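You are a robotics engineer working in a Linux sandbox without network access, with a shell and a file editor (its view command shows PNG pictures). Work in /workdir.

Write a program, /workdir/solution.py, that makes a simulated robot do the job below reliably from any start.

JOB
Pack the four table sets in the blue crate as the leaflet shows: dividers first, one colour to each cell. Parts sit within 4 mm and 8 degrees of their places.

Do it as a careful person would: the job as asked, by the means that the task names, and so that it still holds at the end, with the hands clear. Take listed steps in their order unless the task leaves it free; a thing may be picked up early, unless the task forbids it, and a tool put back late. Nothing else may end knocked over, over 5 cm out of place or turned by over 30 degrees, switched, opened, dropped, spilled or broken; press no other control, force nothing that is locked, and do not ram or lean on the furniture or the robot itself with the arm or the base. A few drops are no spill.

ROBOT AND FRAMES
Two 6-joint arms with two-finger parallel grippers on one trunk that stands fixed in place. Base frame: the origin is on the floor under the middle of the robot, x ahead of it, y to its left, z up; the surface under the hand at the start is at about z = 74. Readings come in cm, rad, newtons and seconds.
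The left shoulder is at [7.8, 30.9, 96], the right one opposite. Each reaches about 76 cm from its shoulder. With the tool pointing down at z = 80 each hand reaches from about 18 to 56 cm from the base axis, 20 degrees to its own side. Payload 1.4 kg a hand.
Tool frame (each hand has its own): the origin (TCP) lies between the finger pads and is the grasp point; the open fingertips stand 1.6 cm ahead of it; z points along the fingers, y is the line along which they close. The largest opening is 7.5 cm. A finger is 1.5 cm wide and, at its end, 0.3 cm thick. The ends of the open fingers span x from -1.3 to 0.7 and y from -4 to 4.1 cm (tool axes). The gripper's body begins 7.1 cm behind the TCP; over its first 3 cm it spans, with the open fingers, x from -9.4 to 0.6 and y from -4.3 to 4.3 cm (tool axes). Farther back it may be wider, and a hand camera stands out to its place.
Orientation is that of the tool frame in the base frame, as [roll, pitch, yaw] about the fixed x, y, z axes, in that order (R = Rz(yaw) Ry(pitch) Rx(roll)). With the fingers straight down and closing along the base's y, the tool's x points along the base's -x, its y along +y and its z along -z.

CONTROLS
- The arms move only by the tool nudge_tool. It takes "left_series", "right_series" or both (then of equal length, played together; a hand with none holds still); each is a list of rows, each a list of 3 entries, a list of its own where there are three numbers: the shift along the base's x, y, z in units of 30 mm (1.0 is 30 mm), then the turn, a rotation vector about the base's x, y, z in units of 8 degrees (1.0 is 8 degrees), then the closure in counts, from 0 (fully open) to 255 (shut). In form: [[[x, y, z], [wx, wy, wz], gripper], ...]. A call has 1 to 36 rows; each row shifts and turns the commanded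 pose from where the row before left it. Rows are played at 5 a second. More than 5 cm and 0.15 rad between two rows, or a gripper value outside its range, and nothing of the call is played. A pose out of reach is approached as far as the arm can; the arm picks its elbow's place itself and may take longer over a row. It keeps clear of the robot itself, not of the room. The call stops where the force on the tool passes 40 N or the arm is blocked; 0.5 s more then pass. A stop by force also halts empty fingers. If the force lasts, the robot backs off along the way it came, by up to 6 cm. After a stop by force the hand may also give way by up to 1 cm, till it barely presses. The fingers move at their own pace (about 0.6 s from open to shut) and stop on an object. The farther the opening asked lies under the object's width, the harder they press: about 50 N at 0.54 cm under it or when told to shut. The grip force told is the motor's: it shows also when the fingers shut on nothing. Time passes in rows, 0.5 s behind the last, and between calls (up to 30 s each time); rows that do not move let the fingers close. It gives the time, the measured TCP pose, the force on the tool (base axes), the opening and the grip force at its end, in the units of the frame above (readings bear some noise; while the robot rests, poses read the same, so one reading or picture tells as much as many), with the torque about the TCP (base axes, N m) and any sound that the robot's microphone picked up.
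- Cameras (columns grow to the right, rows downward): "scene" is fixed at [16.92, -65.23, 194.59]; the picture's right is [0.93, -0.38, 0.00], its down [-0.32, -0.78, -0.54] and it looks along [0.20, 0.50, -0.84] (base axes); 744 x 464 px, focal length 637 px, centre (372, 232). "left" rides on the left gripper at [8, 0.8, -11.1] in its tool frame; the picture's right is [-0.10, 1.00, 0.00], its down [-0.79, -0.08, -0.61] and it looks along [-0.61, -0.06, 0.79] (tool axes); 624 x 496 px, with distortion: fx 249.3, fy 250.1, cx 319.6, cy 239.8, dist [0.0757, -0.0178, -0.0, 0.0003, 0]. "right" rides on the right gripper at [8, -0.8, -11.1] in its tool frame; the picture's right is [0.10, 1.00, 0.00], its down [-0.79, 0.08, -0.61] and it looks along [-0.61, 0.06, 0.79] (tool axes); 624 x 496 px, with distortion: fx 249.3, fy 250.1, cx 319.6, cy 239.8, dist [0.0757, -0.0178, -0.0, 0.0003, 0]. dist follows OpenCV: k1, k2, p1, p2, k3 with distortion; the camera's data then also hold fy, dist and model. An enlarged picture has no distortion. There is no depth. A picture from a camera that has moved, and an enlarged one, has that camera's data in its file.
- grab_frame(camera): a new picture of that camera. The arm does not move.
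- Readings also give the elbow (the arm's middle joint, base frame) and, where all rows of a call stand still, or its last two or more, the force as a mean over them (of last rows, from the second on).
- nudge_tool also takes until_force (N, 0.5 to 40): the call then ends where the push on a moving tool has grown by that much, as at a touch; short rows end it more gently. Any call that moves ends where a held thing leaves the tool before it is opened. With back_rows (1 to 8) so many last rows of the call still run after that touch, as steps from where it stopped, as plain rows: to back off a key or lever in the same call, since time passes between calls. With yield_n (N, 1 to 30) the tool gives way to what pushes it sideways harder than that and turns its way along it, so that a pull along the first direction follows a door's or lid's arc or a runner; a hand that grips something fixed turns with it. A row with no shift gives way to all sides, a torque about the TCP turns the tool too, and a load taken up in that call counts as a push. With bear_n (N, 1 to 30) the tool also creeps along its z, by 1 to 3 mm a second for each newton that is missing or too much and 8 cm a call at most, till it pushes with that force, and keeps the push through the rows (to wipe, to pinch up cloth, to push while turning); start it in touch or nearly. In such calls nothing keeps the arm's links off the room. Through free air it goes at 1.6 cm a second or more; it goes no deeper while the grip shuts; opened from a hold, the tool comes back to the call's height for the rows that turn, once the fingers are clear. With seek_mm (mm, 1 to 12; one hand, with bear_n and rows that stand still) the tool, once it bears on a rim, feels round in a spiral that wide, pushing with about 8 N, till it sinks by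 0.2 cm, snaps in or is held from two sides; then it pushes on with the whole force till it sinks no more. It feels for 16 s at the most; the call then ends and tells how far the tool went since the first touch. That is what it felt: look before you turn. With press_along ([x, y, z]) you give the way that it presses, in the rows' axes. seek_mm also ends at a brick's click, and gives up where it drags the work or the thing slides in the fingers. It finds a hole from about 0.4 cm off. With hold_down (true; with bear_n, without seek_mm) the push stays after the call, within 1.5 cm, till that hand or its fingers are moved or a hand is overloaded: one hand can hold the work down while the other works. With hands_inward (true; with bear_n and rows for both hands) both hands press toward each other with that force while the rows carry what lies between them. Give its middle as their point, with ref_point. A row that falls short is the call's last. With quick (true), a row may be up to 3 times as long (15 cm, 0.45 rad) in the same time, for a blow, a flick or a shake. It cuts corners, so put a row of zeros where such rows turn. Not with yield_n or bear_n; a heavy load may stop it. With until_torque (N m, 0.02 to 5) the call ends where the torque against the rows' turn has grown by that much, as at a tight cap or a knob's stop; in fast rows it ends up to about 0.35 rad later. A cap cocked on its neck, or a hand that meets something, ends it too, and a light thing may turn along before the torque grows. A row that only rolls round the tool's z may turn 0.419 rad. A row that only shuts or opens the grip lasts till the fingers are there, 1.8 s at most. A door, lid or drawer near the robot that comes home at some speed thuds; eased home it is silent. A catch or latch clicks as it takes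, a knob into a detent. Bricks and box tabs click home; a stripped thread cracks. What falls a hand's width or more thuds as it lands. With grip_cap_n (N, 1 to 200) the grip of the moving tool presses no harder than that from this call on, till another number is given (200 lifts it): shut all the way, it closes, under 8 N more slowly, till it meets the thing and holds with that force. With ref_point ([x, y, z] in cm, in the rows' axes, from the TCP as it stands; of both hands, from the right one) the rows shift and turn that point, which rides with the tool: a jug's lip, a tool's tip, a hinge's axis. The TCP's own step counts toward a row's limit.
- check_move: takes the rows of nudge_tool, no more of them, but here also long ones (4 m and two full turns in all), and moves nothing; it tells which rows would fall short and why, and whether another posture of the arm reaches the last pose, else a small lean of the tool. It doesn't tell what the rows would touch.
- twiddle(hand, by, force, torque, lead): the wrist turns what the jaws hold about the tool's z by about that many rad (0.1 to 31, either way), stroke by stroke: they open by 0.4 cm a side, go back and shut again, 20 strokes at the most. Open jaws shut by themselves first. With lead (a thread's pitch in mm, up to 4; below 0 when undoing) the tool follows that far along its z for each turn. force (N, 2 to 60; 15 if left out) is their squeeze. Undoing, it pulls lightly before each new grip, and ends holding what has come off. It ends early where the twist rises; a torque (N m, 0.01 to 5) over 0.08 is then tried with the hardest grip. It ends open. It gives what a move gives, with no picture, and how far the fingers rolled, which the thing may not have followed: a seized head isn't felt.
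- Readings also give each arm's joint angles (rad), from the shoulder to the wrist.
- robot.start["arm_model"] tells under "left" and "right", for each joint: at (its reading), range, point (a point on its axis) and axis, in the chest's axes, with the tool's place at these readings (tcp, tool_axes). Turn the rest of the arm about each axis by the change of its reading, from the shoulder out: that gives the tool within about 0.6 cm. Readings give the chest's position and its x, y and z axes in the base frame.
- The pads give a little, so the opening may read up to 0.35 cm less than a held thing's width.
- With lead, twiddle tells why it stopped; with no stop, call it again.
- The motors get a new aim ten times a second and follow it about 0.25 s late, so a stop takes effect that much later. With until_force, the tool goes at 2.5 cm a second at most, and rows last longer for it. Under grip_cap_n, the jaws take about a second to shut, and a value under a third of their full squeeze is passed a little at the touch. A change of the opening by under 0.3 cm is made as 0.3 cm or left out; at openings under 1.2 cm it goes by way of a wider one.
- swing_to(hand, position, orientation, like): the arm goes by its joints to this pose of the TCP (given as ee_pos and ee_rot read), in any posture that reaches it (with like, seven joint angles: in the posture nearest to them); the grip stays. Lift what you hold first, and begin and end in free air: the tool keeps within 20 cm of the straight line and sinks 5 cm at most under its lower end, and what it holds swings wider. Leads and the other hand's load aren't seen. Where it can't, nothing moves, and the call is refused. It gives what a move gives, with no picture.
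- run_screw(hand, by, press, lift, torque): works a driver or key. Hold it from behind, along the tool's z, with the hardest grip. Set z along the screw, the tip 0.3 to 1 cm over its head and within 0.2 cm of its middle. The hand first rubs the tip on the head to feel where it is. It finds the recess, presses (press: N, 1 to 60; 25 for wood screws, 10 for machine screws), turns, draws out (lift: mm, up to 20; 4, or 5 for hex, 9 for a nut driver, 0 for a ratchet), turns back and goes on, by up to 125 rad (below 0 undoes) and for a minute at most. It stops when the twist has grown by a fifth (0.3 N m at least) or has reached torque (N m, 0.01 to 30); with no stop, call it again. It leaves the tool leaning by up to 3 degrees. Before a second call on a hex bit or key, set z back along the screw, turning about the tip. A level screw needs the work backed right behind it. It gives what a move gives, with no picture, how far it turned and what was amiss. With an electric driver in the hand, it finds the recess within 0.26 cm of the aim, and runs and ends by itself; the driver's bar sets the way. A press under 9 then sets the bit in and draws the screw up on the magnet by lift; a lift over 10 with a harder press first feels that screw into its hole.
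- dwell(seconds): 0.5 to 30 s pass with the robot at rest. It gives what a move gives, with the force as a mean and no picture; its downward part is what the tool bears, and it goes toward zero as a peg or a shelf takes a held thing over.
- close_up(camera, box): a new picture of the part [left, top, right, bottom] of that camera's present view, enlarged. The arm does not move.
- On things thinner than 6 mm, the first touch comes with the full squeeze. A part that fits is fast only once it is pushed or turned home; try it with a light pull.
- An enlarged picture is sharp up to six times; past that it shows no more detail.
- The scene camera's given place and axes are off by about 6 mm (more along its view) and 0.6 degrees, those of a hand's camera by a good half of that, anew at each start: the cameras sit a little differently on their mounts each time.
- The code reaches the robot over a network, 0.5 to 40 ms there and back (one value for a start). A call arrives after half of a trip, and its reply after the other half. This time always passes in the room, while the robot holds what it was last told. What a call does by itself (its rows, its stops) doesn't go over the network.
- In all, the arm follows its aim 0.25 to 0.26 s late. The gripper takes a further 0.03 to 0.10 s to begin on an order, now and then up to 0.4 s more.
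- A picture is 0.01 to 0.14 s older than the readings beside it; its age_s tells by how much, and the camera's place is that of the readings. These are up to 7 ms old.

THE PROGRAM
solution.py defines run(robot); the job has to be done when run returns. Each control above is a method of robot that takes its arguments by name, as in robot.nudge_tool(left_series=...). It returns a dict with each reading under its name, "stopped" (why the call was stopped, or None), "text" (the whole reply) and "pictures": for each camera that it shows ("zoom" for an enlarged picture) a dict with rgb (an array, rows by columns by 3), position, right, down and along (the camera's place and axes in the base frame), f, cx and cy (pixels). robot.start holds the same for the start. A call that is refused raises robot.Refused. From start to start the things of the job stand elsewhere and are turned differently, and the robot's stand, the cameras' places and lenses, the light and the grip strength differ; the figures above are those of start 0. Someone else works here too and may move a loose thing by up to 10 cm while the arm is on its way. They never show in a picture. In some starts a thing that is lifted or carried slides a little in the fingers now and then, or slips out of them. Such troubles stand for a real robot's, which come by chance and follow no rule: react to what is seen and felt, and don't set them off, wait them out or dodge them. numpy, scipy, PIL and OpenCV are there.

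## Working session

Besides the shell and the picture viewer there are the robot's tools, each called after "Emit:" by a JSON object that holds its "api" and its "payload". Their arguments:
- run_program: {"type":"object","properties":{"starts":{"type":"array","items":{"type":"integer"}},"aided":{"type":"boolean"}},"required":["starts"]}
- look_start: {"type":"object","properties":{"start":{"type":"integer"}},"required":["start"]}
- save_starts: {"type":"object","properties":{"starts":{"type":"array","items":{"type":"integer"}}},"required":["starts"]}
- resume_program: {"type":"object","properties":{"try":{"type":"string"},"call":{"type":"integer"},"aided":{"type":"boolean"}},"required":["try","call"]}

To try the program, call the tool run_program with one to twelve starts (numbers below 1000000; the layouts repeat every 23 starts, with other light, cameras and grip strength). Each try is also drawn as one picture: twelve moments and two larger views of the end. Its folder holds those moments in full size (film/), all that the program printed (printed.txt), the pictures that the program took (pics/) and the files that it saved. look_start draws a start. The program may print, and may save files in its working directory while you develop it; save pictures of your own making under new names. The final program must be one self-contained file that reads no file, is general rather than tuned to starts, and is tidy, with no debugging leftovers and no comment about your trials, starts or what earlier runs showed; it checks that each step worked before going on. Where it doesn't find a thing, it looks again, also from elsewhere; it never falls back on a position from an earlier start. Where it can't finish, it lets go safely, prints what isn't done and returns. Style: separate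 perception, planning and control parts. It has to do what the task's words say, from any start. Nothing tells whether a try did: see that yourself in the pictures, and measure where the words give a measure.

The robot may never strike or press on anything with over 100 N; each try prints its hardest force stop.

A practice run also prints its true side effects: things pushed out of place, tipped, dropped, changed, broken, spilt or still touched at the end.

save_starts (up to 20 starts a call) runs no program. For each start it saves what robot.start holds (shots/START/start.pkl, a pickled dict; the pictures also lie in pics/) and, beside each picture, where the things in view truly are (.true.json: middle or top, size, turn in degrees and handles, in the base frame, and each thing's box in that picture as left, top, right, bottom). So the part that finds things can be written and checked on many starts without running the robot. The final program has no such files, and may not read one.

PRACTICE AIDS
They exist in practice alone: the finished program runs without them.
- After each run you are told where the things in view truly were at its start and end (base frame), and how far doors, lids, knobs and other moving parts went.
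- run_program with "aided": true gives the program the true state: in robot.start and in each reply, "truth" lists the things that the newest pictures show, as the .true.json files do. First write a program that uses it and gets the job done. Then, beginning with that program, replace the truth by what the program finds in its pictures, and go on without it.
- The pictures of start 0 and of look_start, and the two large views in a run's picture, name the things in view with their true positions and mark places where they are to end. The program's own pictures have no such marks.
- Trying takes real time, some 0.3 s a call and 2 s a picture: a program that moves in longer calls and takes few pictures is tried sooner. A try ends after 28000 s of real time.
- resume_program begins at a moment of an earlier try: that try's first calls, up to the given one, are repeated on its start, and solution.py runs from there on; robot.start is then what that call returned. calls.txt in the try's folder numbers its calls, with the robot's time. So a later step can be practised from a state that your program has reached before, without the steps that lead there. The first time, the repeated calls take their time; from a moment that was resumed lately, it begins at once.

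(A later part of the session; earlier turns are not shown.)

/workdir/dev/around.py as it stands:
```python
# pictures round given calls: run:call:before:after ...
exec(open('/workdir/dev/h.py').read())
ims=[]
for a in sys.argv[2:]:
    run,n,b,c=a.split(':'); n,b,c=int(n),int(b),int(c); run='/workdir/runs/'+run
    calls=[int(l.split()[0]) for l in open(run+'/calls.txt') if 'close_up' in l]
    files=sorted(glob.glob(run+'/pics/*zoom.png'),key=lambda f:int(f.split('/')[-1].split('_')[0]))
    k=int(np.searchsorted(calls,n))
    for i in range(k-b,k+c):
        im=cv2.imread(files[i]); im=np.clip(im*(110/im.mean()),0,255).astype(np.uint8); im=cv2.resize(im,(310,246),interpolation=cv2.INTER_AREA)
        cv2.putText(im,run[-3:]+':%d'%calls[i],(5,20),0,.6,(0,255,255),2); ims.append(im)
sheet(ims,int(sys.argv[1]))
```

View /workdir/dev/fin043_hand.png

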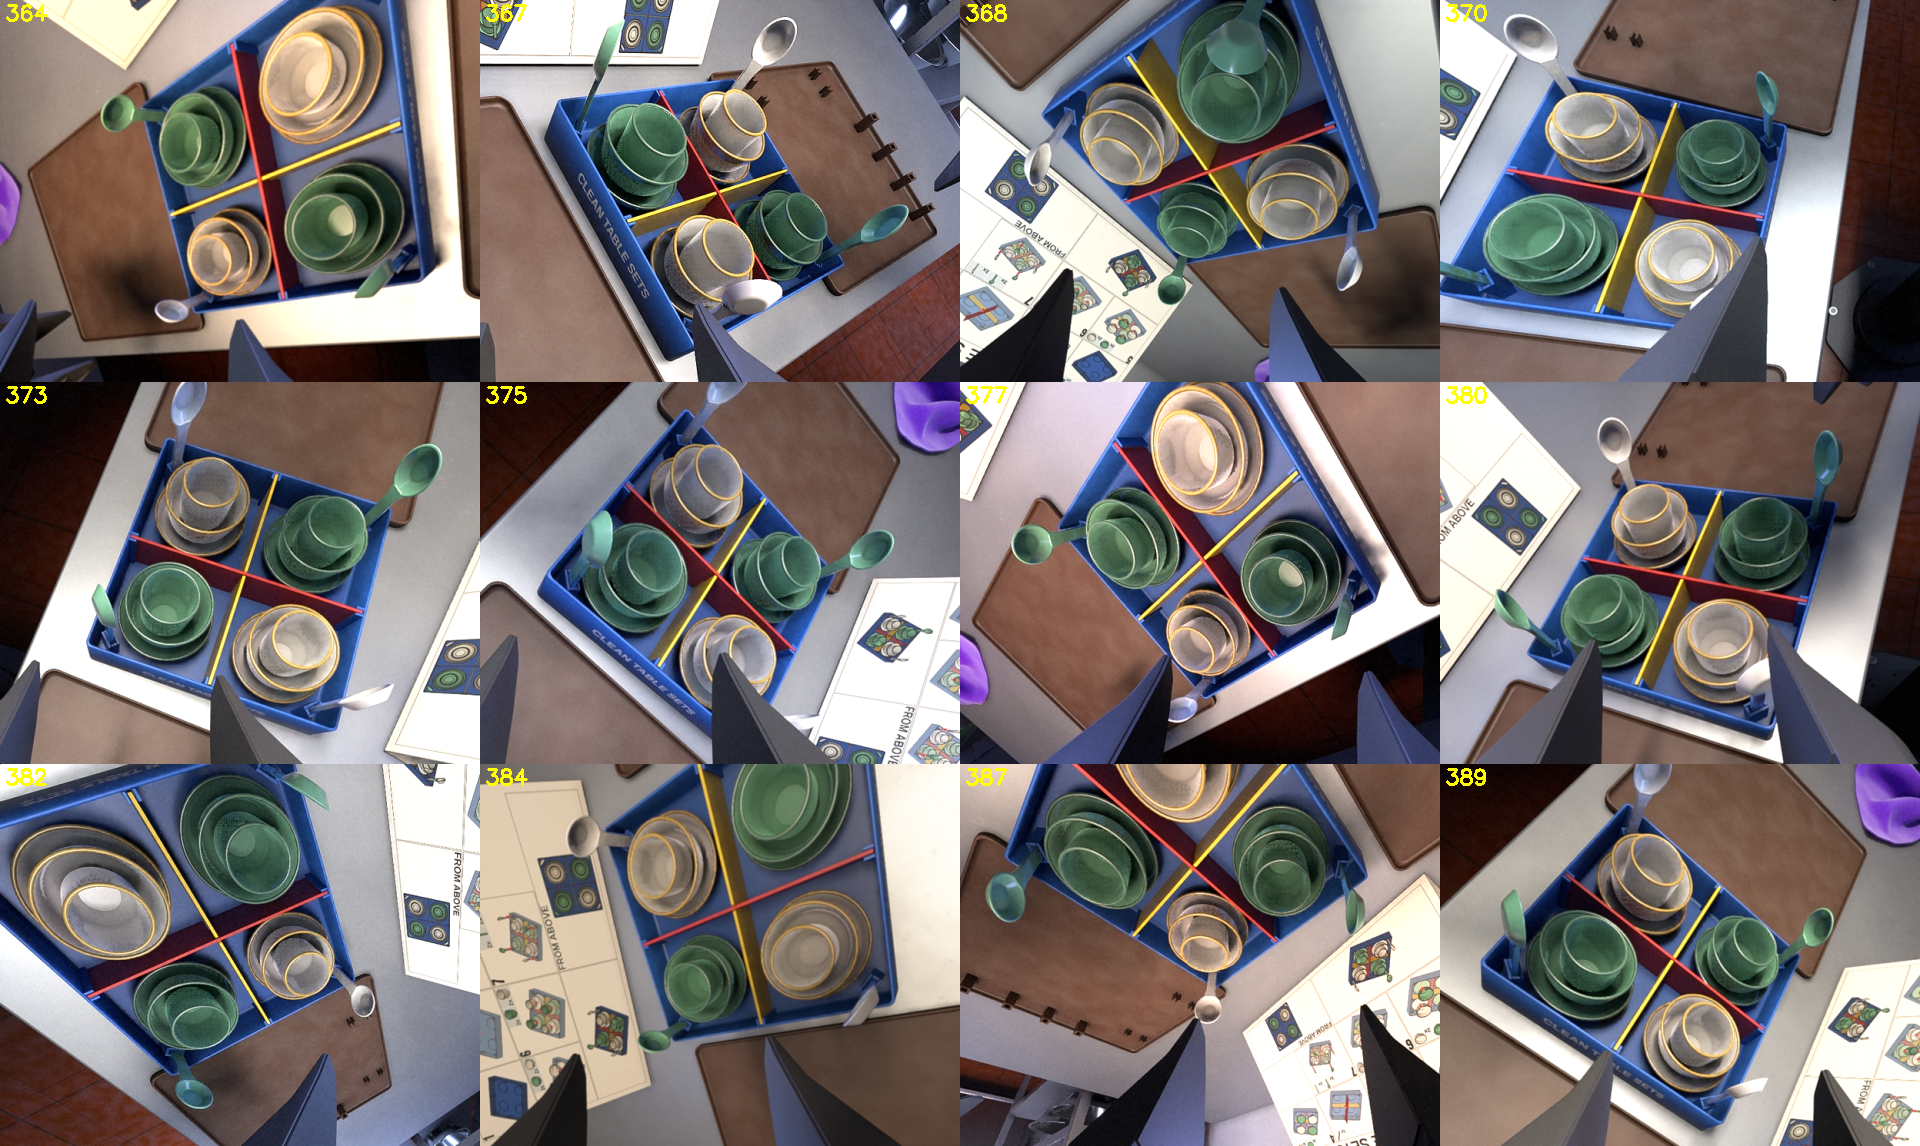

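View /workdir/dev/ar377.png

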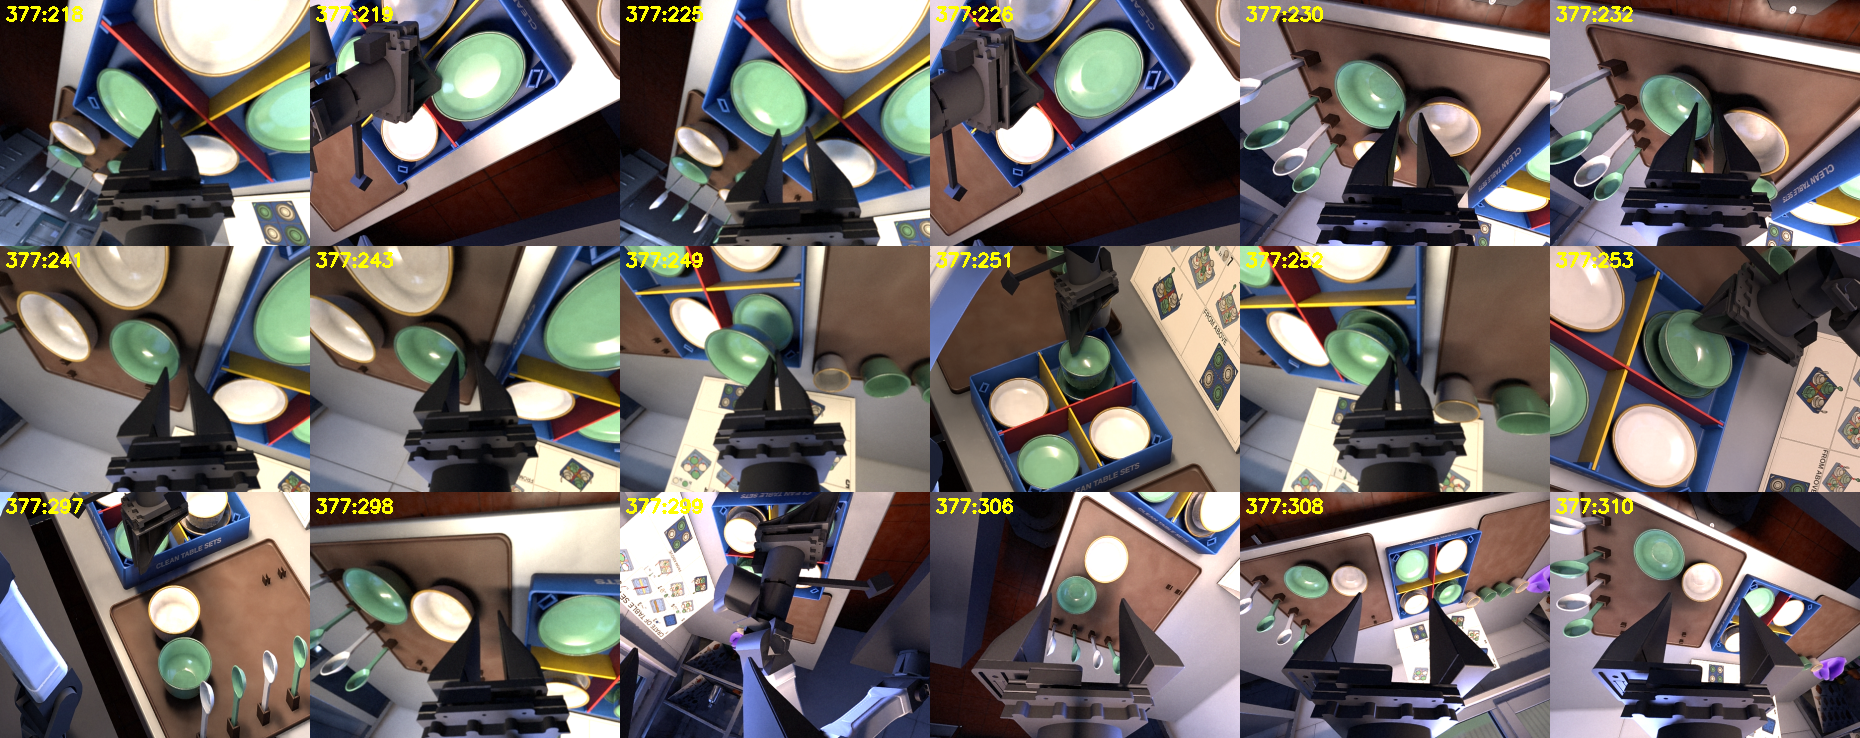

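```bash
cd /workdir && cmp solution.py runs/043_start389/solution.py && echo same; sed -n 1,60p solution.py; echo ...; grep -n -i -E "trial|earlier run|start [0-9]|debug|todo|truth|pickle|open\(|imwrite|\.save|sleep" solution.py; grep -n "^# \|^class \|^def run" solution.py
```

```text
same
"""Pack four table sets into the blue crate as the leaflet shows.

GEOMETRY    poses, the arms' kinematics, and the shapes of the hand and of the parts
PERCEPTION  finds things in pictures, and tracks them together with the arms' own errors
PLANNING    chooses the arm, the grasp and free paths
CONTROL     drives the soft joints to true poses
TASK        the leaflet's steps, each one checked

Lengths are in cm and angles in rad. A pose is a 4 x 4 matrix. A twist is a small change of a pose in
its own axes: a shift, then a rotation vector.
"""
import contextlib
import functools
import itertools
import math
from collections import Counter, namedtuple

import cv2
import numpy as np
from scipy.ndimage import gaussian_filter1d, maximum_filter1d
from scipy.optimize import linear_sum_assignment
from scipy.spatial import ConvexHull, KDTree
from scipy.spatial.transform import Rotation

# ======================================================================================================
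# GEOMETRY
# ======================================================================================================

DEG = math.pi / 180
X, Y, Z = np.eye(3)
TABLE_Z = 74.0
TRAY_Z = TABLE_Z + 0.4


def shift(x=0.0, y=0.0, z=0.0):
    pose = np.eye(4)
    pose[:3, 3] = x, y, z
    return pose


def turn(axis, angle):
    """A rotation about the axis named 'x', 'y' or 'z'."""
    i, j = {'x': (1, 2), 'y': (2, 0), 'z': (0, 1)}[axis]
    pose = np.eye(4)
    pose[i, i] = pose[j, j] = math.cos(angle)
    pose[j, i] = math.sin(angle)
    pose[i, j] = -pose[j, i]
    return pose


def inverse(pose):
    result = np.eye(4)
    result[:3, :3] = pose[:3, :3].T
    result[:3, 3] = -pose[:3, 3] @ pose[:3, :3]
    return result


def from_twist(twist):
    pose = shift(*twist[:3])
    pose[:3, :3] = cv2.Rodrigues(np.array(twist[3:], float))[0]
...
622:        trials = np.concatenate([best, np.resize(best, (500, 6)) + width * RANDOM.standard_normal((500, 6))])
623:        places = np.rint((trials @ root.T @ jacobian.T - offsets[0]) / PROFILE_STEP).astype(int)
625:        best = trials[np.argsort(0.004 * (trials ** 2).sum(axis=1) - scores)[:10]]
707:        trials = poses[:, None] @ poses_from_twists(twists)
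708:        scores = rate(trials.reshape(-1, 4, 4)).reshape(len(poses), -1)
709:        poses = trials[rows, scores.argmax(axis=1)]
1159:        self.blank = self.tracker.save()
1320:        before, best = self.tracker.save(), (-math.inf,)
1330:                best = score, self.tracker.save(), matched > needed * shown if shown else None
25:# ======================================================================================================
26:# GEOMETRY
27:# ======================================================================================================
107:# ------------------------------------------------------------------------------------------------------
108:# Kinematics: base turn, shoulder, elbow, wrist pitch, wrist yaw, roll
109:# ------------------------------------------------------------------------------------------------------
191:# ------------------------------------------------------------------------------------------------------
192:# Shapes. The origin of a thing is the middle of its foot, with z up.
193:# ------------------------------------------------------------------------------------------------------
197:# How an edge looks: the border of a colour, a step into shade, the rim of a glazed face, or a bead.
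199:# Points on visible edges, each with the outward normal of the plane through the edge and the eye, and with its look.
234:class Solid:
261:class Shape:
299:class Vessel(Shape):
320:class Walls(Shape):
329:class Crate(Walls):
388:# The line round each part that shows as an edge from nearly every side.
395:# A finger's sections from its tip back: z, the x of its slanted side, and the y of its inner and outer face.
431:# ======================================================================================================
432:# PERCEPTION
433:# ======================================================================================================
471:class WhiteBalance:
490:class View:
550:# ------------------------------------------------------------------------------------------------------
551:# Fitting an outline to the edges in a picture
552:# ------------------------------------------------------------------------------------------------------
554:class Profiles:
629:# A fitted pose in the camera's axes. The edges alone ask for the twist that solves information @ twist = pull.
630:# Of count visible points the share quality lies on edges; surprise is the squared deviation from the expected pose.
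691:# ------------------------------------------------------------------------------------------------------
692:# Searching a picture for a thing by its colour
693:# ------------------------------------------------------------------------------------------------------
714:class ColourSearch:
761:class Traces:
800:class LooseSearch:
885:# ------------------------------------------------------------------------------------------------------
886:# Tracking: one Kalman filter over the things, the cameras' mounts and the arms' errors
887:# ------------------------------------------------------------------------------------------------------
889:class Frame:
913:class Thing(Frame):
968:class OpenJaws(Shape):
980:class Hand:
1048:class Tracker:
1131:class World:
1453:# How a part that has fallen tends to lie, and the turns after which it looks nearly the same.
1460:# A spoon stands square on the width of its handle, and leans against its pocket only toward its back or its hollow.
1462:# How a part that is let go settles off its aim: sideways, about the vertical, in height and in tilt.
1509:# ======================================================================================================
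1510:# PLANNING
1511:# ======================================================================================================
1520:# ------------------------------------------------------------------------------------------------------
1521:# The leaflet: where each part belongs, in the crate's axes
1522:# ------------------------------------------------------------------------------------------------------
1530:class Place(Frame):
1575:# ------------------------------------------------------------------------------------------------------
1576:# Grasps
1577:# ------------------------------------------------------------------------------------------------------
1579:# The tool's pose in a part's axes as the fingers close and once they have squared the part; from how far they come;
1580:# the gap that they come and leave with; how much less than the best the grasp is liked for taking the part and for
1581:# setting it down; how the part stands in its place when it is let go; from which of its sides the fingers come; and
1582:# whether their tips touch what it lies on.
1673:# ------------------------------------------------------------------------------------------------------
1674:# Free space
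1675:# ------------------------------------------------------------------------------------------------------
1677:class Obstacles:
1740:# ------------------------------------------------------------------------------------------------------
1741:# Routes: from where a part is to where it belongs
1742:# ------------------------------------------------------------------------------------------------------
1744:# A grasp as one hand applies it, with the tool's pose in the room. Without a pose, the hand just keeps the part.
1746:# The holds with which a part is taken and then set down at a stop. With different hands, it is handed over.
1748:# A handover: the pose of the giver's tool in the room, that of the taker's on the part, and the taker's next hold.
1822:class Router:
1973:# ------------------------------------------------------------------------------------------------------
1974:# Postures to look from
1975:# ------------------------------------------------------------------------------------------------------
1977:# The line of sight that passes clear of the fingers, as the z axis of a frame on the tool.
1985:# While nothing on the table is known: how far the left and the right arm turn outward for the scene camera to see
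1986:# past them, and the spots at which the hands' cameras look after that.
2052:# ======================================================================================================
2053:# CONTROL
2054:# ======================================================================================================
2056:class Setback(Exception):
2060:class Drive:
2115:class Rig:
2230:# ======================================================================================================
2231:# TASK
2232:# ======================================================================================================
2234:class Scout:
2384:class Handler:
2622:class Packer:
2792:def run(robot):
```

```bash
cd /workdir && cat > dev/m43.py <<'E'
import numpy as np
D={364:((44.5,17.0),[(37.8,23.5),(50.9,10.3),(50.9,10.4),(38.2,10.4),(50.9,23.5),(50.8,23.6),(50.9,10.5),(37.9,23.5),(37.9,23.4),(51.0,23.5)]),
367:((44.5,22.0),[(38.0,28.4),(50.8,15.6),(38.1,28.4),(38.1,15.8),(37.9,15.7),(50.7,28.5),(51.0,15.5),(38.1,28.5),(50.8,15.6),(50.8,28.5)]),
368:((44.5,12.0),[(50.9,5.7),(38.1,18.5),(38.0,18.5),(38.1,5.5),(37.8,5.4),(37.9,5.5),(38.0,18.4),(51.0,5.6),(51.0,5.6),(50.9,18.5)]),
370:((51.2,6.9),[(44.7,13.6),(57.5,0.4),(57.5,0.5),(44.7,0.5),(44.6,0.4),(44.5,0.4),(57.6,0.2),(44.7,13.6),(44.6,13.6),(57.7,13.3)]),
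373:((49.5,22.0),[(56.0,15.6),(56.1,15.5),(43.0,28.6),(43.0,15.7),(55.9,28.6),(42.9,15.5),(42.9,28.6),(43.0,28.6),(56.0,15.6),(55.8,28.6)]),
375:((49.5,27.0),[(56.0,20.5),(43.2,33.5),(43.1,33.7),(43.0,20.5),(56.0,33.5),(55.9,33.6),(43.1,33.4),(56.0,20.5),(56.1,20.5),(55.9,33.4)]),
377:((43.6,11.9),[(50.1,5.4),(37.0,18.4),(37.0,18.7),(49.9,18.3),(37.0,5.5),(37.1,5.5),(37.1,18.3),(50.0,5.4),(50.0,5.3),(36.9,5.5),(49.9,18.5)]),
380:((44.5,17.0),[(37.9,23.5),(51.1,10.4),(51.1,10.5),(50.8,23.4),(51.0,23.4),(51.0,23.3),(51.2,10.4),(38.0,23.6),(38.1,23.5),(37.9,10.6)]),
382:((49.5,12.0),[(56.0,5.6),(43.1,18.6),(43.1,18.4),(43.1,5.5),(43.1,5.7),(55.9,18.6),(43.1,18.5),(55.9,5.6),(56.1,5.5),(56.0,18.4)]),
384:((54.4,26.9),[(60.9,20.5),(61.0,20.6),(48.0,33.4),(47.9,20.4),(47.8,20.5),(47.8,20.5),(47.9,33.2),(48.0,33.2),(60.8,20.5),(60.8,33.3)]),
387:((44.5,17.0),[(51.0,10.6),(38.2,23.5),(38.0,23.4),(50.9,23.4),(51.0,23.4),(38.0,10.6),(38.1,23.5),(51.0,10.6),(51.0,10.6),(38.0,10.4)]),
389:((44.5,27.0),[(50.9,20.6),(38.0,33.6),(37.9,33.5),(38.0,20.5),(50.9,33.6),(50.8,33.7),(38.0,33.5),(51.0,20.8),(50.9,20.6),(50.9,33.5)])}
for k,(c,p) in D.items():
    d=np.array(p)-c; e=np.linalg.norm(np.abs(d)-6.475,axis=1)*10
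    print(k,'max %.1f mean %.1f mm'%(e.max(),e.mean()))
E
python3 dev/m43.py
```

```text
364 max 2.4 mean 1.5 mm
367 max 2.9 mean 1.6 mm
368 max 2.6 mean 1.1 mm
370 max 2.6 mean 1.8 mm
373 max 2.2 mean 1.4 mm
375 max 2.4 mean 1.0 mm
377 max 3.5 mean 1.5 mm
380 max 2.6 mean 1.5 mm
382 max 1.9 mean 1.1 mm
384 max 2.2 mean 1.3 mm
387 max 1.8 mean 1.0 mm
389 max 2.9 mean 1.3 mm
```

```bash
cd /workdir && sed -n 2230,2520p solution.py
```

```text
# ======================================================================================================
# TASK
# ======================================================================================================

class Scout:
    """Takes the arms through free air, and keeps the world up to date with what their cameras see."""

    def __init__(self, world, rig):
        self.world, self.rig = world, rig
        self.used = {name: [] for name in HANDS}
        self.clues, self.crate_known = [], False

    def travel(self, hand, q, gap=FULL_GAP):
        """Takes an arm to joint readings; empty fingers take a gap on the way."""
        load = self.world.load_of(hand)
        if not load:
            self.rig.set_gap(hand, gap)
        surroundings = surroundings_of(self.world, [load], [self.world.other(hand)])
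        self.rig.fly(hand, plan_path(hand, surroundings, q, hand.gap if load else max(gap, hand.gap), load))

    def park(self, hand, outward=60):
        if np.linalg.norm(hand.reading - folded(outward)) > 0.1:
            self.travel(hand, folded(outward))

    def make_room(self, worker, tools, target):
        """Has the other arm stand clear of a worker's way through some tool poses, with its camera on a target."""
        watcher = self.world.other(worker)
        q = watching_posture(self.world, watcher, worker, [worker.reading_for(tool) for tool in tools], target)
        if q is not watcher.reading:
            self.travel(watcher, q)

    def look(self, cameras, subject=None, target=None, radius=17.0):
        """Takes pictures and updates all that they show. Gives them, and whether the subject was found."""
        world = self.world
        views = [self.rig.picture(camera, subject.middle if subject else target, radius) for camera in cameras]
        if world.observe(views, world.crate) is False:
            matched, shown = world.agreement(views, world.crate)
            if matched < 0.45 * (shown - 20):
                self.crate_known = False
                raise Setback('the crate is not where it was')
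        for thing, view in itertools.product(world.things, views):
            if thing not in (subject, world.crate):
                world.take_in(view, thing)
        for view in views if subject else ():
            world.reconsider(view, subject)
        return views, subject and world.observe(views, subject)

    def confirm(self, thing, *camera_sets):
        """Gives the first pictures that show a thing. If none does and no hand has it, it counts as lost."""
        for cameras in camera_sets:
            views, seen = self.look(cameras, thing)
            if seen and not self.world.miscoloured(views, thing):
                return views
        if not thing.holder:
            self.lose(thing)
        raise Setback(f'the {thing} is not where it was')

    def lose(self, thing):
        self.clues.insert(0, thing.middle)
        self.world.things.remove(thing)
        self.world.shake(thing.middle)

    def face(self, name, spot):
        """Takes a hand to a new posture from which its camera sees a spot. False if there is none."""
        hand = self.world.hands[name]
        self.park(self.world.other(hand))
        q = viewpoint(hand, surroundings_of(self.world), spot, self.used[name])
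        if q is not None:
            self.used[name].append(q)
            self.travel(hand, q)
        return q is not None

    def crate_views(self):
        """Pictures that may show the crate: the scene camera's, and then a hand's that follows what looks like it."""
        for turns in LOOKOUTS:
            for outward, name in sorted(zip(turns, HANDS), reverse=True):
                self.park(self.world.hands[name], outward)
            for pose in self.world.crate_candidates(self.rig.picture('scene'))[:2]:
                yield self.rig.picture('scene', pose[:3, 3], 22)
        for spot in TABLE_SPOTS:
            name, leads = 'left' if spot[1] > 0 else 'right', [spot]
            for _ in range(4):
                if leads and self.face(name, leads[0]):
                    view = self.rig.picture(name)
                    yield view
                    leads = [pose[:3, 3] - 4 * X for pose in self.world.crate_candidates(view)]

    def find_crate(self):
        self.crate_known = any(self.world.discover_crate(view) for view in self.crate_views())
        if not self.crate_known:
            raise Setback('the crate was not found')

    def scan(self, name, spots):
        """Views of spots on the table, each from a new posture of a hand, and one by the scene camera.

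        Each comes with its camera's pose relative to the crate, which outlasts later corrections."""
        world, records = self.world, []
        for spot in spots:
            if self.face(name, spot):
                view, = self.look([name])[0]
                world.see_jaws(view)
                records.append((view, inverse(world.crate.pose) @ view.pose))
        if world.things == [world.crate]:
            world.doubt_scene_camera()
        view, = self.look(['scene'], target=np.mean(spots, axis=0) + 3 * Z, radius=20)[0]
        return records + [(view, inverse(world.crate.pose) @ view.pose)]

    def discover(self, records, wanted, centre=None):
        for view, local in records:
            view.pose = self.world.crate.pose @ local
        self.world.discover([view for view, _ in records], wanted, centre)

    def calibrate(self, name):
        """Learns an arm's errors from views of the crate."""
        crate = self.world.crate
        self.scan(name, [crate.pose[:3, 3]] * 3)
        matched, shown = self.world.agreement([self.rig.picture(name)], crate)
        if matched < 0.75 * max(shown, 50):
            raise Setback(f'the {name} camera does not show the crate where it should be')

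    def survey(self, wanted):
        """Calibrates the arms and finds the parts beside the crate."""
        crate, records = self.world.crate, []
        for name, side in SIDE.items():
            self.calibrate(name)
            records += self.scan(name, crate.pose[:3, 3] + SURVEY_SPOTS * (1, side, 1))
        self.discover(records, wanted)

    def search(self, wanted):
        """Looks for missing parts: where they were last seen, near their like, and then all over the table."""
        world = self.world
        clues = self.clues[:world.missing(wanted).total()]
        centres = clues + [clue + 13 * offset for clue in clues for offset in circle(3)]
        centres += [thing.middle for kind, _ in world.missing(wanted) for thing in world.of_kind(kind)]
        centres += [world.crate.middle + y * Y for y in (-35, 35, 0)]
        for area in apart(np.array([shift(x, y, TABLE_Z) for x, y, _ in centres]), 12, 8):
            if world.missing(wanted):
                records = self.scan('left' if area[1, 3] > 0 else 'right', apply(area, 4 * circle(3)))
                self.discover(records, wanted, area[:3, 3] if clues else None)

    def look_over(self):
        """Sees whether the table sets have stayed where they were put."""
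        world, target = self.world, self.world.crate.middle + 4 * Z
        for hand in world.hands.values():
            self.make_room(hand, [hand.pose], target)
        views, _ = self.look(CAMERAS, target=target, radius=20)
        for thing in world.of_kind('spoon') + world.top_vessels():
            world.observe(views, thing)


SURVEY_SPOTS = np.array([(0, 20, 0), (6, 32, 0), (-8, 38, 0), (0, 44, 0)])
CAMERAS = ('scene',) + HANDS


class Handler:
    """Takes parts and sets them down."""

    def __init__(self, world, rig, scout):
        self.world, self.rig, self.scout = world, rig, scout
        self.vacated, self.drifts = [], {}

    def pick(self, thing, hold):
        """Takes a thing from where it stands, or from the other hand."""
        hand, grasp, rig, giver = hold.hand, hold.grasp, self.rig, thing.holder
        reach, way = inverse(thing.slack_pose) @ hold.tool, way_out(hold.tool, grasp)

        def tool_as_seen():
            seen = thing.slack_pose @ reach
            distance, angle = np.linalg.norm(twist_between(hold.tool, seen).reshape(2, 3), axis=1)
            if angle > 30 * DEG or (distance + 6 * angle > 1.2 and not giver and NO_HOLD
                                    is Router(self.world, thing).best_hold(hand, grasp, [seen], grasp.entry_gap)):
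                raise Setback(f'the {thing} stands otherwise than it seemed')
            return seen

        if thing.kind == 'spoon':
            self.scout.look(['scene'], thing)
        rig.get_in_step(hand)
        self.scout.travel(hand, hand.reading_for(moved(hold.tool, grasp.standoff * way)), grasp.entry_gap)
        self.scout.confirm(thing, HANDS if giver else [hand.name], CAMERAS)
        tool = tool_as_seen()
        rig.line(hand, moved(tool, (grasp.standoff - 1) * way), moved(tool, 0.4 * way))
        rig.expect(hand, hand.reading_for(tool), 1.3)
        self.scout.look([hand.name] + ['scene'] * (not thing.round or not thing.upright), thing)
        tool = tool_as_seen()
        rig.aim(hand, [Z], np.eye(4), apply(tool, [Z]), (0.1, 0.1, 0.1))
        rig.lower(hand, Z, apply(tool, Z)[2], 0.12)
        if (sag := tool[2, 3] - hand.pose[2, 3]) > 0.45:
            rig.hoist(hand, Z, sag - 0.1)
        rig.expect(hand, hand.reading_for(tool), 0.8)
        rig.grip(hand, 0)
        if hand.empty or hand.gap > min(grasp.entry_gap - 0.7, WIDEST_GRIP):
            raise Setback(f'the fingers have not closed on the {thing}')
        # The fingers square the thing between them, but leave it as it is along their pads.
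        held = from_twist(twist_between(hand.pose, thing.pose @ reach) * (1, 0, 1, 0, 1, 0)) @ inverse(grasp.holding)
        if giver:
            given = thing.grasp
            rig.grip(giver, given.exit_gap)
            self.attach(thing, hold, held)
            rig.withdraw(giver, given)
        else:
            self.draw_out(thing, hold, held)

    def attach(self, thing, hold, held):
        """Believes a thing to be held. An upright cup, gripped across its rim, has hardly moved."""
        share = 0.16 if thing.kind == 'cup' and thing.upright else 1.0
        thing.grasp = hold.grasp
        self.world.put(thing, hold.hand.pose @ held, share * held_spread(thing, held), hold.hand)

    def draw_out(self, thing, hold, held):
        """Lifts a thing off its place. If the arm sags, it has stuck and its tray hangs on it, so it is put back.

        If it won't go all the way back, it has come free meanwhile."""
        hand, carrier, stand = hold.hand, thing.parent, thing.slack_pose
        pocketed = thing.upright and not thing.round
        free = stand @ inverse(held) if pocketed and thing.kind == 'spoon' else eased(thing, hand.pose)
        slide = (free - hand.pose)[:3, 3] * (thing.kind == 'divider')
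        self.world.drag(carrier, free[:3, 3], 0.7 * slide, 0.03 if thing.round else 0.2 + 0.3 * np.linalg.norm(slide))
        if thing.upright and not thing.in_crate:
            self.vacated.append((thing.kind, self.world.tracker.leave_behind(thing)))
        self.attach(thing, hold, held)
        if np.linalg.norm(free - hand.pose) > 0.15:
            self.rig.line(hand, free, stride=0.5)
        for _ in range(3):
            self.rig.line(hand, lifted := moved(free, LIFT * way_up(thing, free)))
            usual_sag = 2.0 if not pocketed else 0.5 if thing.kind == 'spoon' and hand.burden > 7.5 else 1.2
            if hand.pose[2, 3] > lifted[2, 3] - usual_sag:
                return
            self.world.drag(carrier, free[:3, 3], 0 * Z, 0.5)
            self.rig.line(hand, free, stride=0.7)
            if hand.pose[2, 3] < free[2, 3] + 0.7:
                self.let_go(thing, stand, carrier)
                break
        raise Setback(f'the {thing} has stuck')

    def let_go(self, thing, pose, carrier):
        hand = thing.holder
        self.rig.grip(hand, thing.grasp.exit_gap)
        self.world.put(thing, pose, resting_spread(pose, *SETTLING[thing.kind]), carrier)
        if not thing.upright:
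            self.world.tracker.restart(thing, loose_spread(thing.shape, 0.3))
        self.rig.withdraw(hand, thing.grasp)

    def check_hold(self, thing, cameras):
        """Sees how a thing now sits in the fingers. True if the pictures tell it."""
        _, seen = self.scout.look(cameras, thing, radius=13 if thing.kind == 'spoon' else 17)
        if thing.holder.empty and not seen:
            raise Setback(f'the {thing} has left the fingers')
        if grasp_as_seen(thing) is not thing.grasp:
            raise Setback(f'the {thing} sits in the fingers otherwise than it seemed')
        return seen

    def hand_over(self, thing, goal):
        """Passes a thing to the other hand. Gives the hold with which that one will set it down at a goal."""
        giver, taker = thing.holder, self.world.other(thing.holder)
        self.check_hold(thing, [giver.name, 'scene'])
        router = Router(self.world, thing)
        meeting = router.meeting(giver, thing.grasp, router.receivable(taker, goal))
        if meeting is None:
            raise Setback(f'the {thing} cannot be handed over')
        self.scout.make_room(giver, [meeting.giving], meeting.giving[:3, 3])
        self.scout.travel(giver, giver.reading_for(meeting.giving))
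        self.check_hold(thing, HANDS)
        self.pick(thing, meeting.put._replace(tool=thing.pose @ meeting.taking))
        if meeting.put.tool is not None:
            self.scout.make_room(taker, [meeting.put.tool], goal.pose[:3, 3] + 4 * Z)
        return meeting.put

    def put_down(self, thing, goal, hold):
        """Sets a thing down at a goal. A vessel is aimed against the drift that it has had there before."""
        hand, grasp, halfway = hold.hand, hold.grasp, stagger(self.world, thing, goal) / 2
        drift = self.drifts.setdefault((goal, hand, id(grasp)), np.zeros(3))
        seat = min((Frame(shift(*halfway - drift) @ spin @ grasp.release, goal) for spin in symmetries(thing)),
                   key=lambda seat: angle_between(tool_for(thing, seat.pose), hold.tool))
        self.scout.travel(hand, hand.reading_for(tool_for(thing, seat.pose, LIFT)))
        self.scout.make_room(hand, [hold.tool], goal.pose[:3, 3] + 4 * Z)
        self.check_hold(thing, [hand.name] if thing.round else HANDS)
        if thing.round or tilt_of(seat.pose) > 45 * DEG:
            self.set_down(thing, seat)
        elif thing.kind == 'spoon':
            self.insert_spoon(thing, seat)
        else:
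            self.insert_divider(thing, seat)
        self.let_go(thing, seat.pose @ inverse(grasp.release), goal.parent)
        views = self.scout.confirm(thing, HANDS, CAMERAS)
        for vessel in stack_at(self.world, goal)[1:]:
            self.world.observe(views, vessel)
        if thing.round and thing.upright:
            miss = apply(inverse(goal.pose), thing.pose[:3, 3]) - halfway
            drift[:2] = np.clip(drift + miss / 2, -0.25, 0.25)[:2]

    def dip(self, thing, seat, points, targets, tolerances, depth):
```

```bash
cd /workdir && sed -n 2520,2793p solution.py
```

```text
    def dip(self, thing, seat, points, targets, tolerances, depth):
        """Aims points of a held thing at targets in a seat's axes, and lowers the first by a depth past its target."""
        held = apply(thing.local, points)
        self.rig.aim(thing.holder, held, seat.pose, np.array(targets), tolerances)
        self.rig.lower(thing.holder, held[0], apply(seat.pose, targets[0])[2] - depth, 0.2 + 0.2 * depth)

    def insert_divider(self, thing, seat):
        """Dips the near end into its slot, sets it against the wall, and lets the far end down into its own slot.

        An end that has drifted beside its slot is next aimed against that drift."""
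        hand, rim = thing.holder, Crate.HEIGHT - Crate.FLOOR
        toward = np.sign(seat.pose[:3, 0] @ (arm_base(hand.name) - seat.pose[:3, 3]))
        ends, depths, drifts = np.array([12.7 * toward * X, -12.7 * toward * X]), np.zeros(2), np.zeros(2)

        def hold_ends_at(near, far, past):
            slanted = seat.pose @ shift(past * toward) @ turn('y', toward * (far - near) / 25.4)
            self.rig.line(hand, tool_for(thing, slanted, (near + far) / 2), stride=0.7)

        def depths_and_misses():
            self.check_hold(thing, CAMERAS)
            x, y, z = apply(inverse(seat.pose) @ thing.pose, ends).T
            return (rim - z) * (abs(x) > 12.1) * (abs(y) < 0.4), np.clip(y, -0.25, 0.25)

        for aside in (0, 0, 0, 0.13, -0.13) * 2:
            if depths[0] < 0.25:
                hold_ends_at(rim + 0.5, rim + 2.3, -0.2)
                self.check_hold(thing, CAMERAS)
                self.dip(thing, seat, ends, ends + (-0.2 * toward, aside - drifts[0], rim),
                         [(0.12, 0.045, 0.1), (9, 0.12, 99)], 0.8)
                depths, misses = depths_and_misses()
                drifts[0] += 0.6 * (misses[0] - aside)
            if depths[0] >= 0.25:
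                hold_ends_at(rim - 1.0, rim + 0.6, 0.1)
                self.check_hold(thing, CAMERAS)
                for height, leeway, depth in ((0.25, 0.1, 0), (0.1, 0.05, 1.0)):
                    targets = ends[::-1] + [(0.1 * toward, aside - drifts[1], rim + height), 2.7 * Z]
                    self.dip(thing, seat, ends[::-1], targets, [(0.15, leeway, 0.1), (9, 0.15, 99)], depth)
                depths, misses = depths_and_misses()
                drifts[1] += 0.6 * (misses[1] - aside)
            if min(depths) >= 0.25:
                hold_ends_at(-0.5, -0.5, 0)
                depths, _ = depths_and_misses()
            if min(depths) > rim - 1.0:
                return
        raise Setback(f'the {thing} does not go into its slots')

    def insert_spoon(self, thing, seat):
        hand, rim = thing.holder, Crate.POCKET_TOP - Crate.FLOOR
        for x, y in ((0, 0), (0, 0), (0.25, 0), (-0.25, 0), (0, 0.25), (0, -0.25)):
            self.rig.line(hand, tool_for(thing, seat.pose, rim + 0.7))
            self.check_hold(thing, CAMERAS)
            self.dip(thing, seat, [0 * Z], [(x, y, rim)], (0.06, 0.06, 0.1), 0.9)
            if (inverse(seat.pose) @ thing.pose)[2, 3] < rim - 0.45:
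                self.rig.line(hand, tool_for(thing, seat.pose, 1.8), tool_for(thing, seat.pose), stride=0.7)
                seen = self.check_hold(thing, HANDS)
                if seen and ground_distance(thing, seat) < 0.6 and (thing.pose - seat.pose)[2, 3] < 1.2:
                    return
            self.world.tracker.loosen(thing, held_spread(thing, thing.local) / 4)
        raise Setback(f'the {thing} does not go into its pocket')

    def set_down(self, thing, seat):
        self.rig.line(thing.holder, tool_for(thing, seat.pose, 5.5), tool_for(thing, seat.pose, 0.8))
        self.check_hold(thing, CAMERAS)
        for leeway in (0.15, 0.19, math.inf):
            self.dip(thing, seat, [0 * Z], [0 * Z], (0.08, 0.08, 0.1), 0.03)
            if ground_distance(thing, seat) < leeway:
                return
            self.rig.hoist(thing.holder, thing.local[:3, 3], 0.6)

    def set_aside(self, thing):
        """Gets rid of a held thing that can't be packed."""
        hand = thing.holder
        self.scout.park(self.world.other(hand))
        tool = landing(self.world, thing)
        if tool is None:
            self.scout.park(hand, 0)
            raise Setback(f'there is no room to set the {thing} down')
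        self.scout.travel(hand, hand.reading_for(moved(tool, LIFT * Z)))
        self.rig.line(hand, tool)
        self.let_go(thing, thing.pose, self.world.carrier_at(thing.middle))

    def get_clear(self):
        """Takes both hands into free air after a setback, and forgets a thing that has left the fingers."""
        self.rig.call('dwell', seconds=1.0)
        for hand in self.world.hands.values():
            self.rig.get_in_step(hand)
            load = self.world.load_of(hand)
            if not load and hand.grip_force > 10:
                self.rig.grip(hand, min(FULL_GAP, hand.gap + 1.5))
            if hand.pose[2, 3] < CRUISING_Z - 2:
                self.rig.line(hand, moved(hand.pose, LIFT * (way_up(load, hand.pose) if load else way_out(hand.pose))))
            if load and hand.empty and not self.scout.look([hand.name], load)[1]:
                self.scout.lose(load)
            elif load:
                load.grasp = grasp_as_seen(load)


def tool_for(thing, pose, height=0.0):
    """The tool's pose that holds a thing at some height above a pose."""
    return moved(pose @ inverse(thing.local), height * Z)


class Packer:
    """Works through the leaflet until every place is seen to be filled."""
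    ATTEMPTS, SETBACKS = 8, 25

    def __init__(self, robot):
        self.world = World(robot.start)
        self.rig = Rig(robot, self.world)
        self.scout = Scout(self.world, self.rig)
        self.handler = Handler(self.world, self.rig, self.scout)
        self.steps, self.latest, self.setbacks = [], None, 0

    @property
    def places(self):
        return [place for step in self.steps for place in step]

    @property
    def wanted(self):
        return Counter((place.kind, place.colour) for place in self.places)

    def attempt(self, action, *arguments):
        """Runs an action. After a setback, says so and gets the hands clear. True if it worked."""
        try:
            action(*arguments)
            return True
        except Setback as setback:
            print(f'Setback: {setback}.')
        self.setbacks += 1
        self.world.unsettle()
        for _ in range(3):
            with contextlib.suppress(Setback):
                self.handler.get_clear()
                break
        return False

    def sits_well(self, thing, place):
        """A vessel that has just been set down has to leave a margin, and be centred on the one under it too."""
        if place is self.latest and place.attempts < 4 and thing.round:
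            stacked = place.pose @ shift(*stagger(self.world, thing, place))
            return max(misfit(thing, place.pose), misfit(thing, stacked)) < 0.65 + 0.07 * place.attempts
        return misfit(thing, place.pose) < 1

    def occupant(self, place):
        return next((thing for thing in self.world.of_kind(place.kind, place.colour)
                     if not thing.holder and self.sits_well(thing, place)), None)

    def open_places(self):
        """The empty places for a part in hand, or else of the first step that has any.

        If the upper divider is home, so is the lower."""
        held = [thing.kind for thing in self.world.loads]
        steps = self.steps[2:] if self.occupant(self.places[1]) else self.steps
        steps = sorted(steps, key=lambda step: step[0].kind not in held)
        return next(filter(None, ([place for place in step if not self.occupant(place)] for step in steps)), [])

    def unpacked(self, kind, colour=None):
        packed = [self.occupant(place) for place in self.places]
        return [thing for thing in self.world.of_kind(kind, colour) if thing not in packed]

    def choose(self, places):
        """The next errand toward filling some places, or None."""
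        kind, errands = places[0].kind, []
        for colour in dict.fromkeys(place.colour for place in places):
            errands += share_out(self.world, self.unpacked(kind, colour),
                                 [place for place in places if place.colour == colour],
                                 self.rests_for(kind), self.free_spots())
        return most_urgent([errand for errand in errands if errand.route.take])

    def free_spots(self):
        """The spots on the trays from which a dish or a bowl has gone."""
        spots = [spot for kind, spot in self.handler.vacated if kind in ('dish', 'bowl')]
        return unoccupied(spots, self.world.things, 10)

    def rests_for(self, kind):
        """The free places where a thing of some kind can stand for a while."""
        places = unoccupied([place for place in self.places if place.kind == kind], self.world.of_kind(kind), 4)
        if kind == 'spoon':
            return [Frame(place.local @ flip, place.parent) for place in places for flip in FLIPS]
        return {'divider': [], 'dish': self.free_spots()}.get(kind, self.free_spots() + places)

    @contextlib.contextmanager
    def venturing(self, hold):
        """Remembers a hold that ends in a setback, so that others are preferred from then on."""
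        try:
            yield
        except Setback:
            self.world.mishaps.append(hold.tool)
            raise

    def carry(self, thing, route):
        _, take, put, stop = route
        self.scout.make_room(take.hand, [hold.tool for hold in (take, put) if hold.hand is take.hand],
                             stop.pose[:3, 3] + 4 * Z)
        if not thing.holder:
            with self.venturing(take):
                self.handler.pick(thing, take)
        if put.hand is not take.hand:
            put = self.handler.hand_over(thing, stop)
        if put.tool is not None:
            with self.venturing(put):
                self.handler.put_down(thing, stop, put)

    def uncover(self, place):
        """Moves the vessels of later steps off a place, onto free spots."""
        for vessel in stack_at(self.world, place):
            if ORDER.index(vessel.kind) > ORDER.index(place.kind):
                route = Router(self.world, vessel).to_any(self.free_spots())
                if not route.take:
                    raise Setback(f'the {vessel} is in the way')
                self.carry(vessel, route)

    def fill_one(self, places):
        if not self.scout.crate_known:
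            self.scout.find_crate()
        for place in places:
            self.uncover(place)
        missing = self.world.missing(self.wanted)
        if any(missing[place.kind, place.colour] for place in places):
            self.scout.search(self.wanted)
        thing, self.latest, route = self.choose(places) or (None, places[0], None)
        self.latest.attempts += 1
        for load in self.world.loads:
            if load is not thing:
                self.handler.set_aside(load)
                raise Setback(f'the {load} could not be packed as it was held')
        if thing is None:
            for doubtful in self.unpacked(places[0].kind):
                self.scout.lose(doubtful)
            raise Setback(f'no {places[0].colour} {places[0].kind} is within reach')
        self.carry(thing, route)
        if route.stop is not self.latest and (route := Router(self.world, thing).best_route(self.latest)).take:
            self.carry(thing, route)

    def get_bearings(self):
        self.world.forget()
        for name, hand in self.world.hands.items():
            self.world.see_jaws(self.rig.picture(name))
            self.rig.get_in_step(hand)
        self.scout.find_crate()
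        self.steps = leaflet_steps(self.world.crate)
        self.scout.survey(self.wanted)
        self.scout.search(self.wanted)

    def stand_back(self):
        for thing in self.world.loads:
            self.handler.set_aside(thing)
        for hand in sorted(self.world.hands.values(), key=lambda hand: -hand.pose[2, 3]):
            self.scout.park(hand, 20)

    def persist(self, action):
        return any(self.attempt(action) for _ in range(4))

    def fill_all(self):
        """Fills places until a look over the crate shows none empty, or until trying has become hopeless."""
        while (places := self.open_places()) and self.setbacks < self.SETBACKS:
            if max(place.attempts for place in places) >= self.ATTEMPTS:
                break
            self.attempt(self.fill_one, places)
            if not self.open_places():
                self.persist(self.scout.look_over)

    def pack(self):
        if not self.persist(self.get_bearings):
            print('Nothing is packed: the crate was not found.')
            return
        self.fill_all()
        self.persist(self.stand_back)
        left = [f'{place.colour} {place.kind}' for place in self.places if not self.occupant(place)]
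        print('Not packed: ' + ', '.join(left) + '.' if left else 'All parts are packed.')


def run(robot):
    Packer(robot).pack()
```

```bash
cd /workdir && for s in 364 373 375; do echo $s $(grep dwell runs/043_start$s/calls.txt); done; A=""; for s in 364 373 375; do n=$(grep dwell runs/043_start$s/calls.txt | head -1 | cut -d' ' -f1); A="$A 043_start$s:$n:9:3"; done; python3 dev/around.py 6 $A && cp dev/a.png dev/ar043.png
```

```text
364 237 354.4 s dwell
373 176 263.7 s dwell
375 610 970.7 s dwell
```

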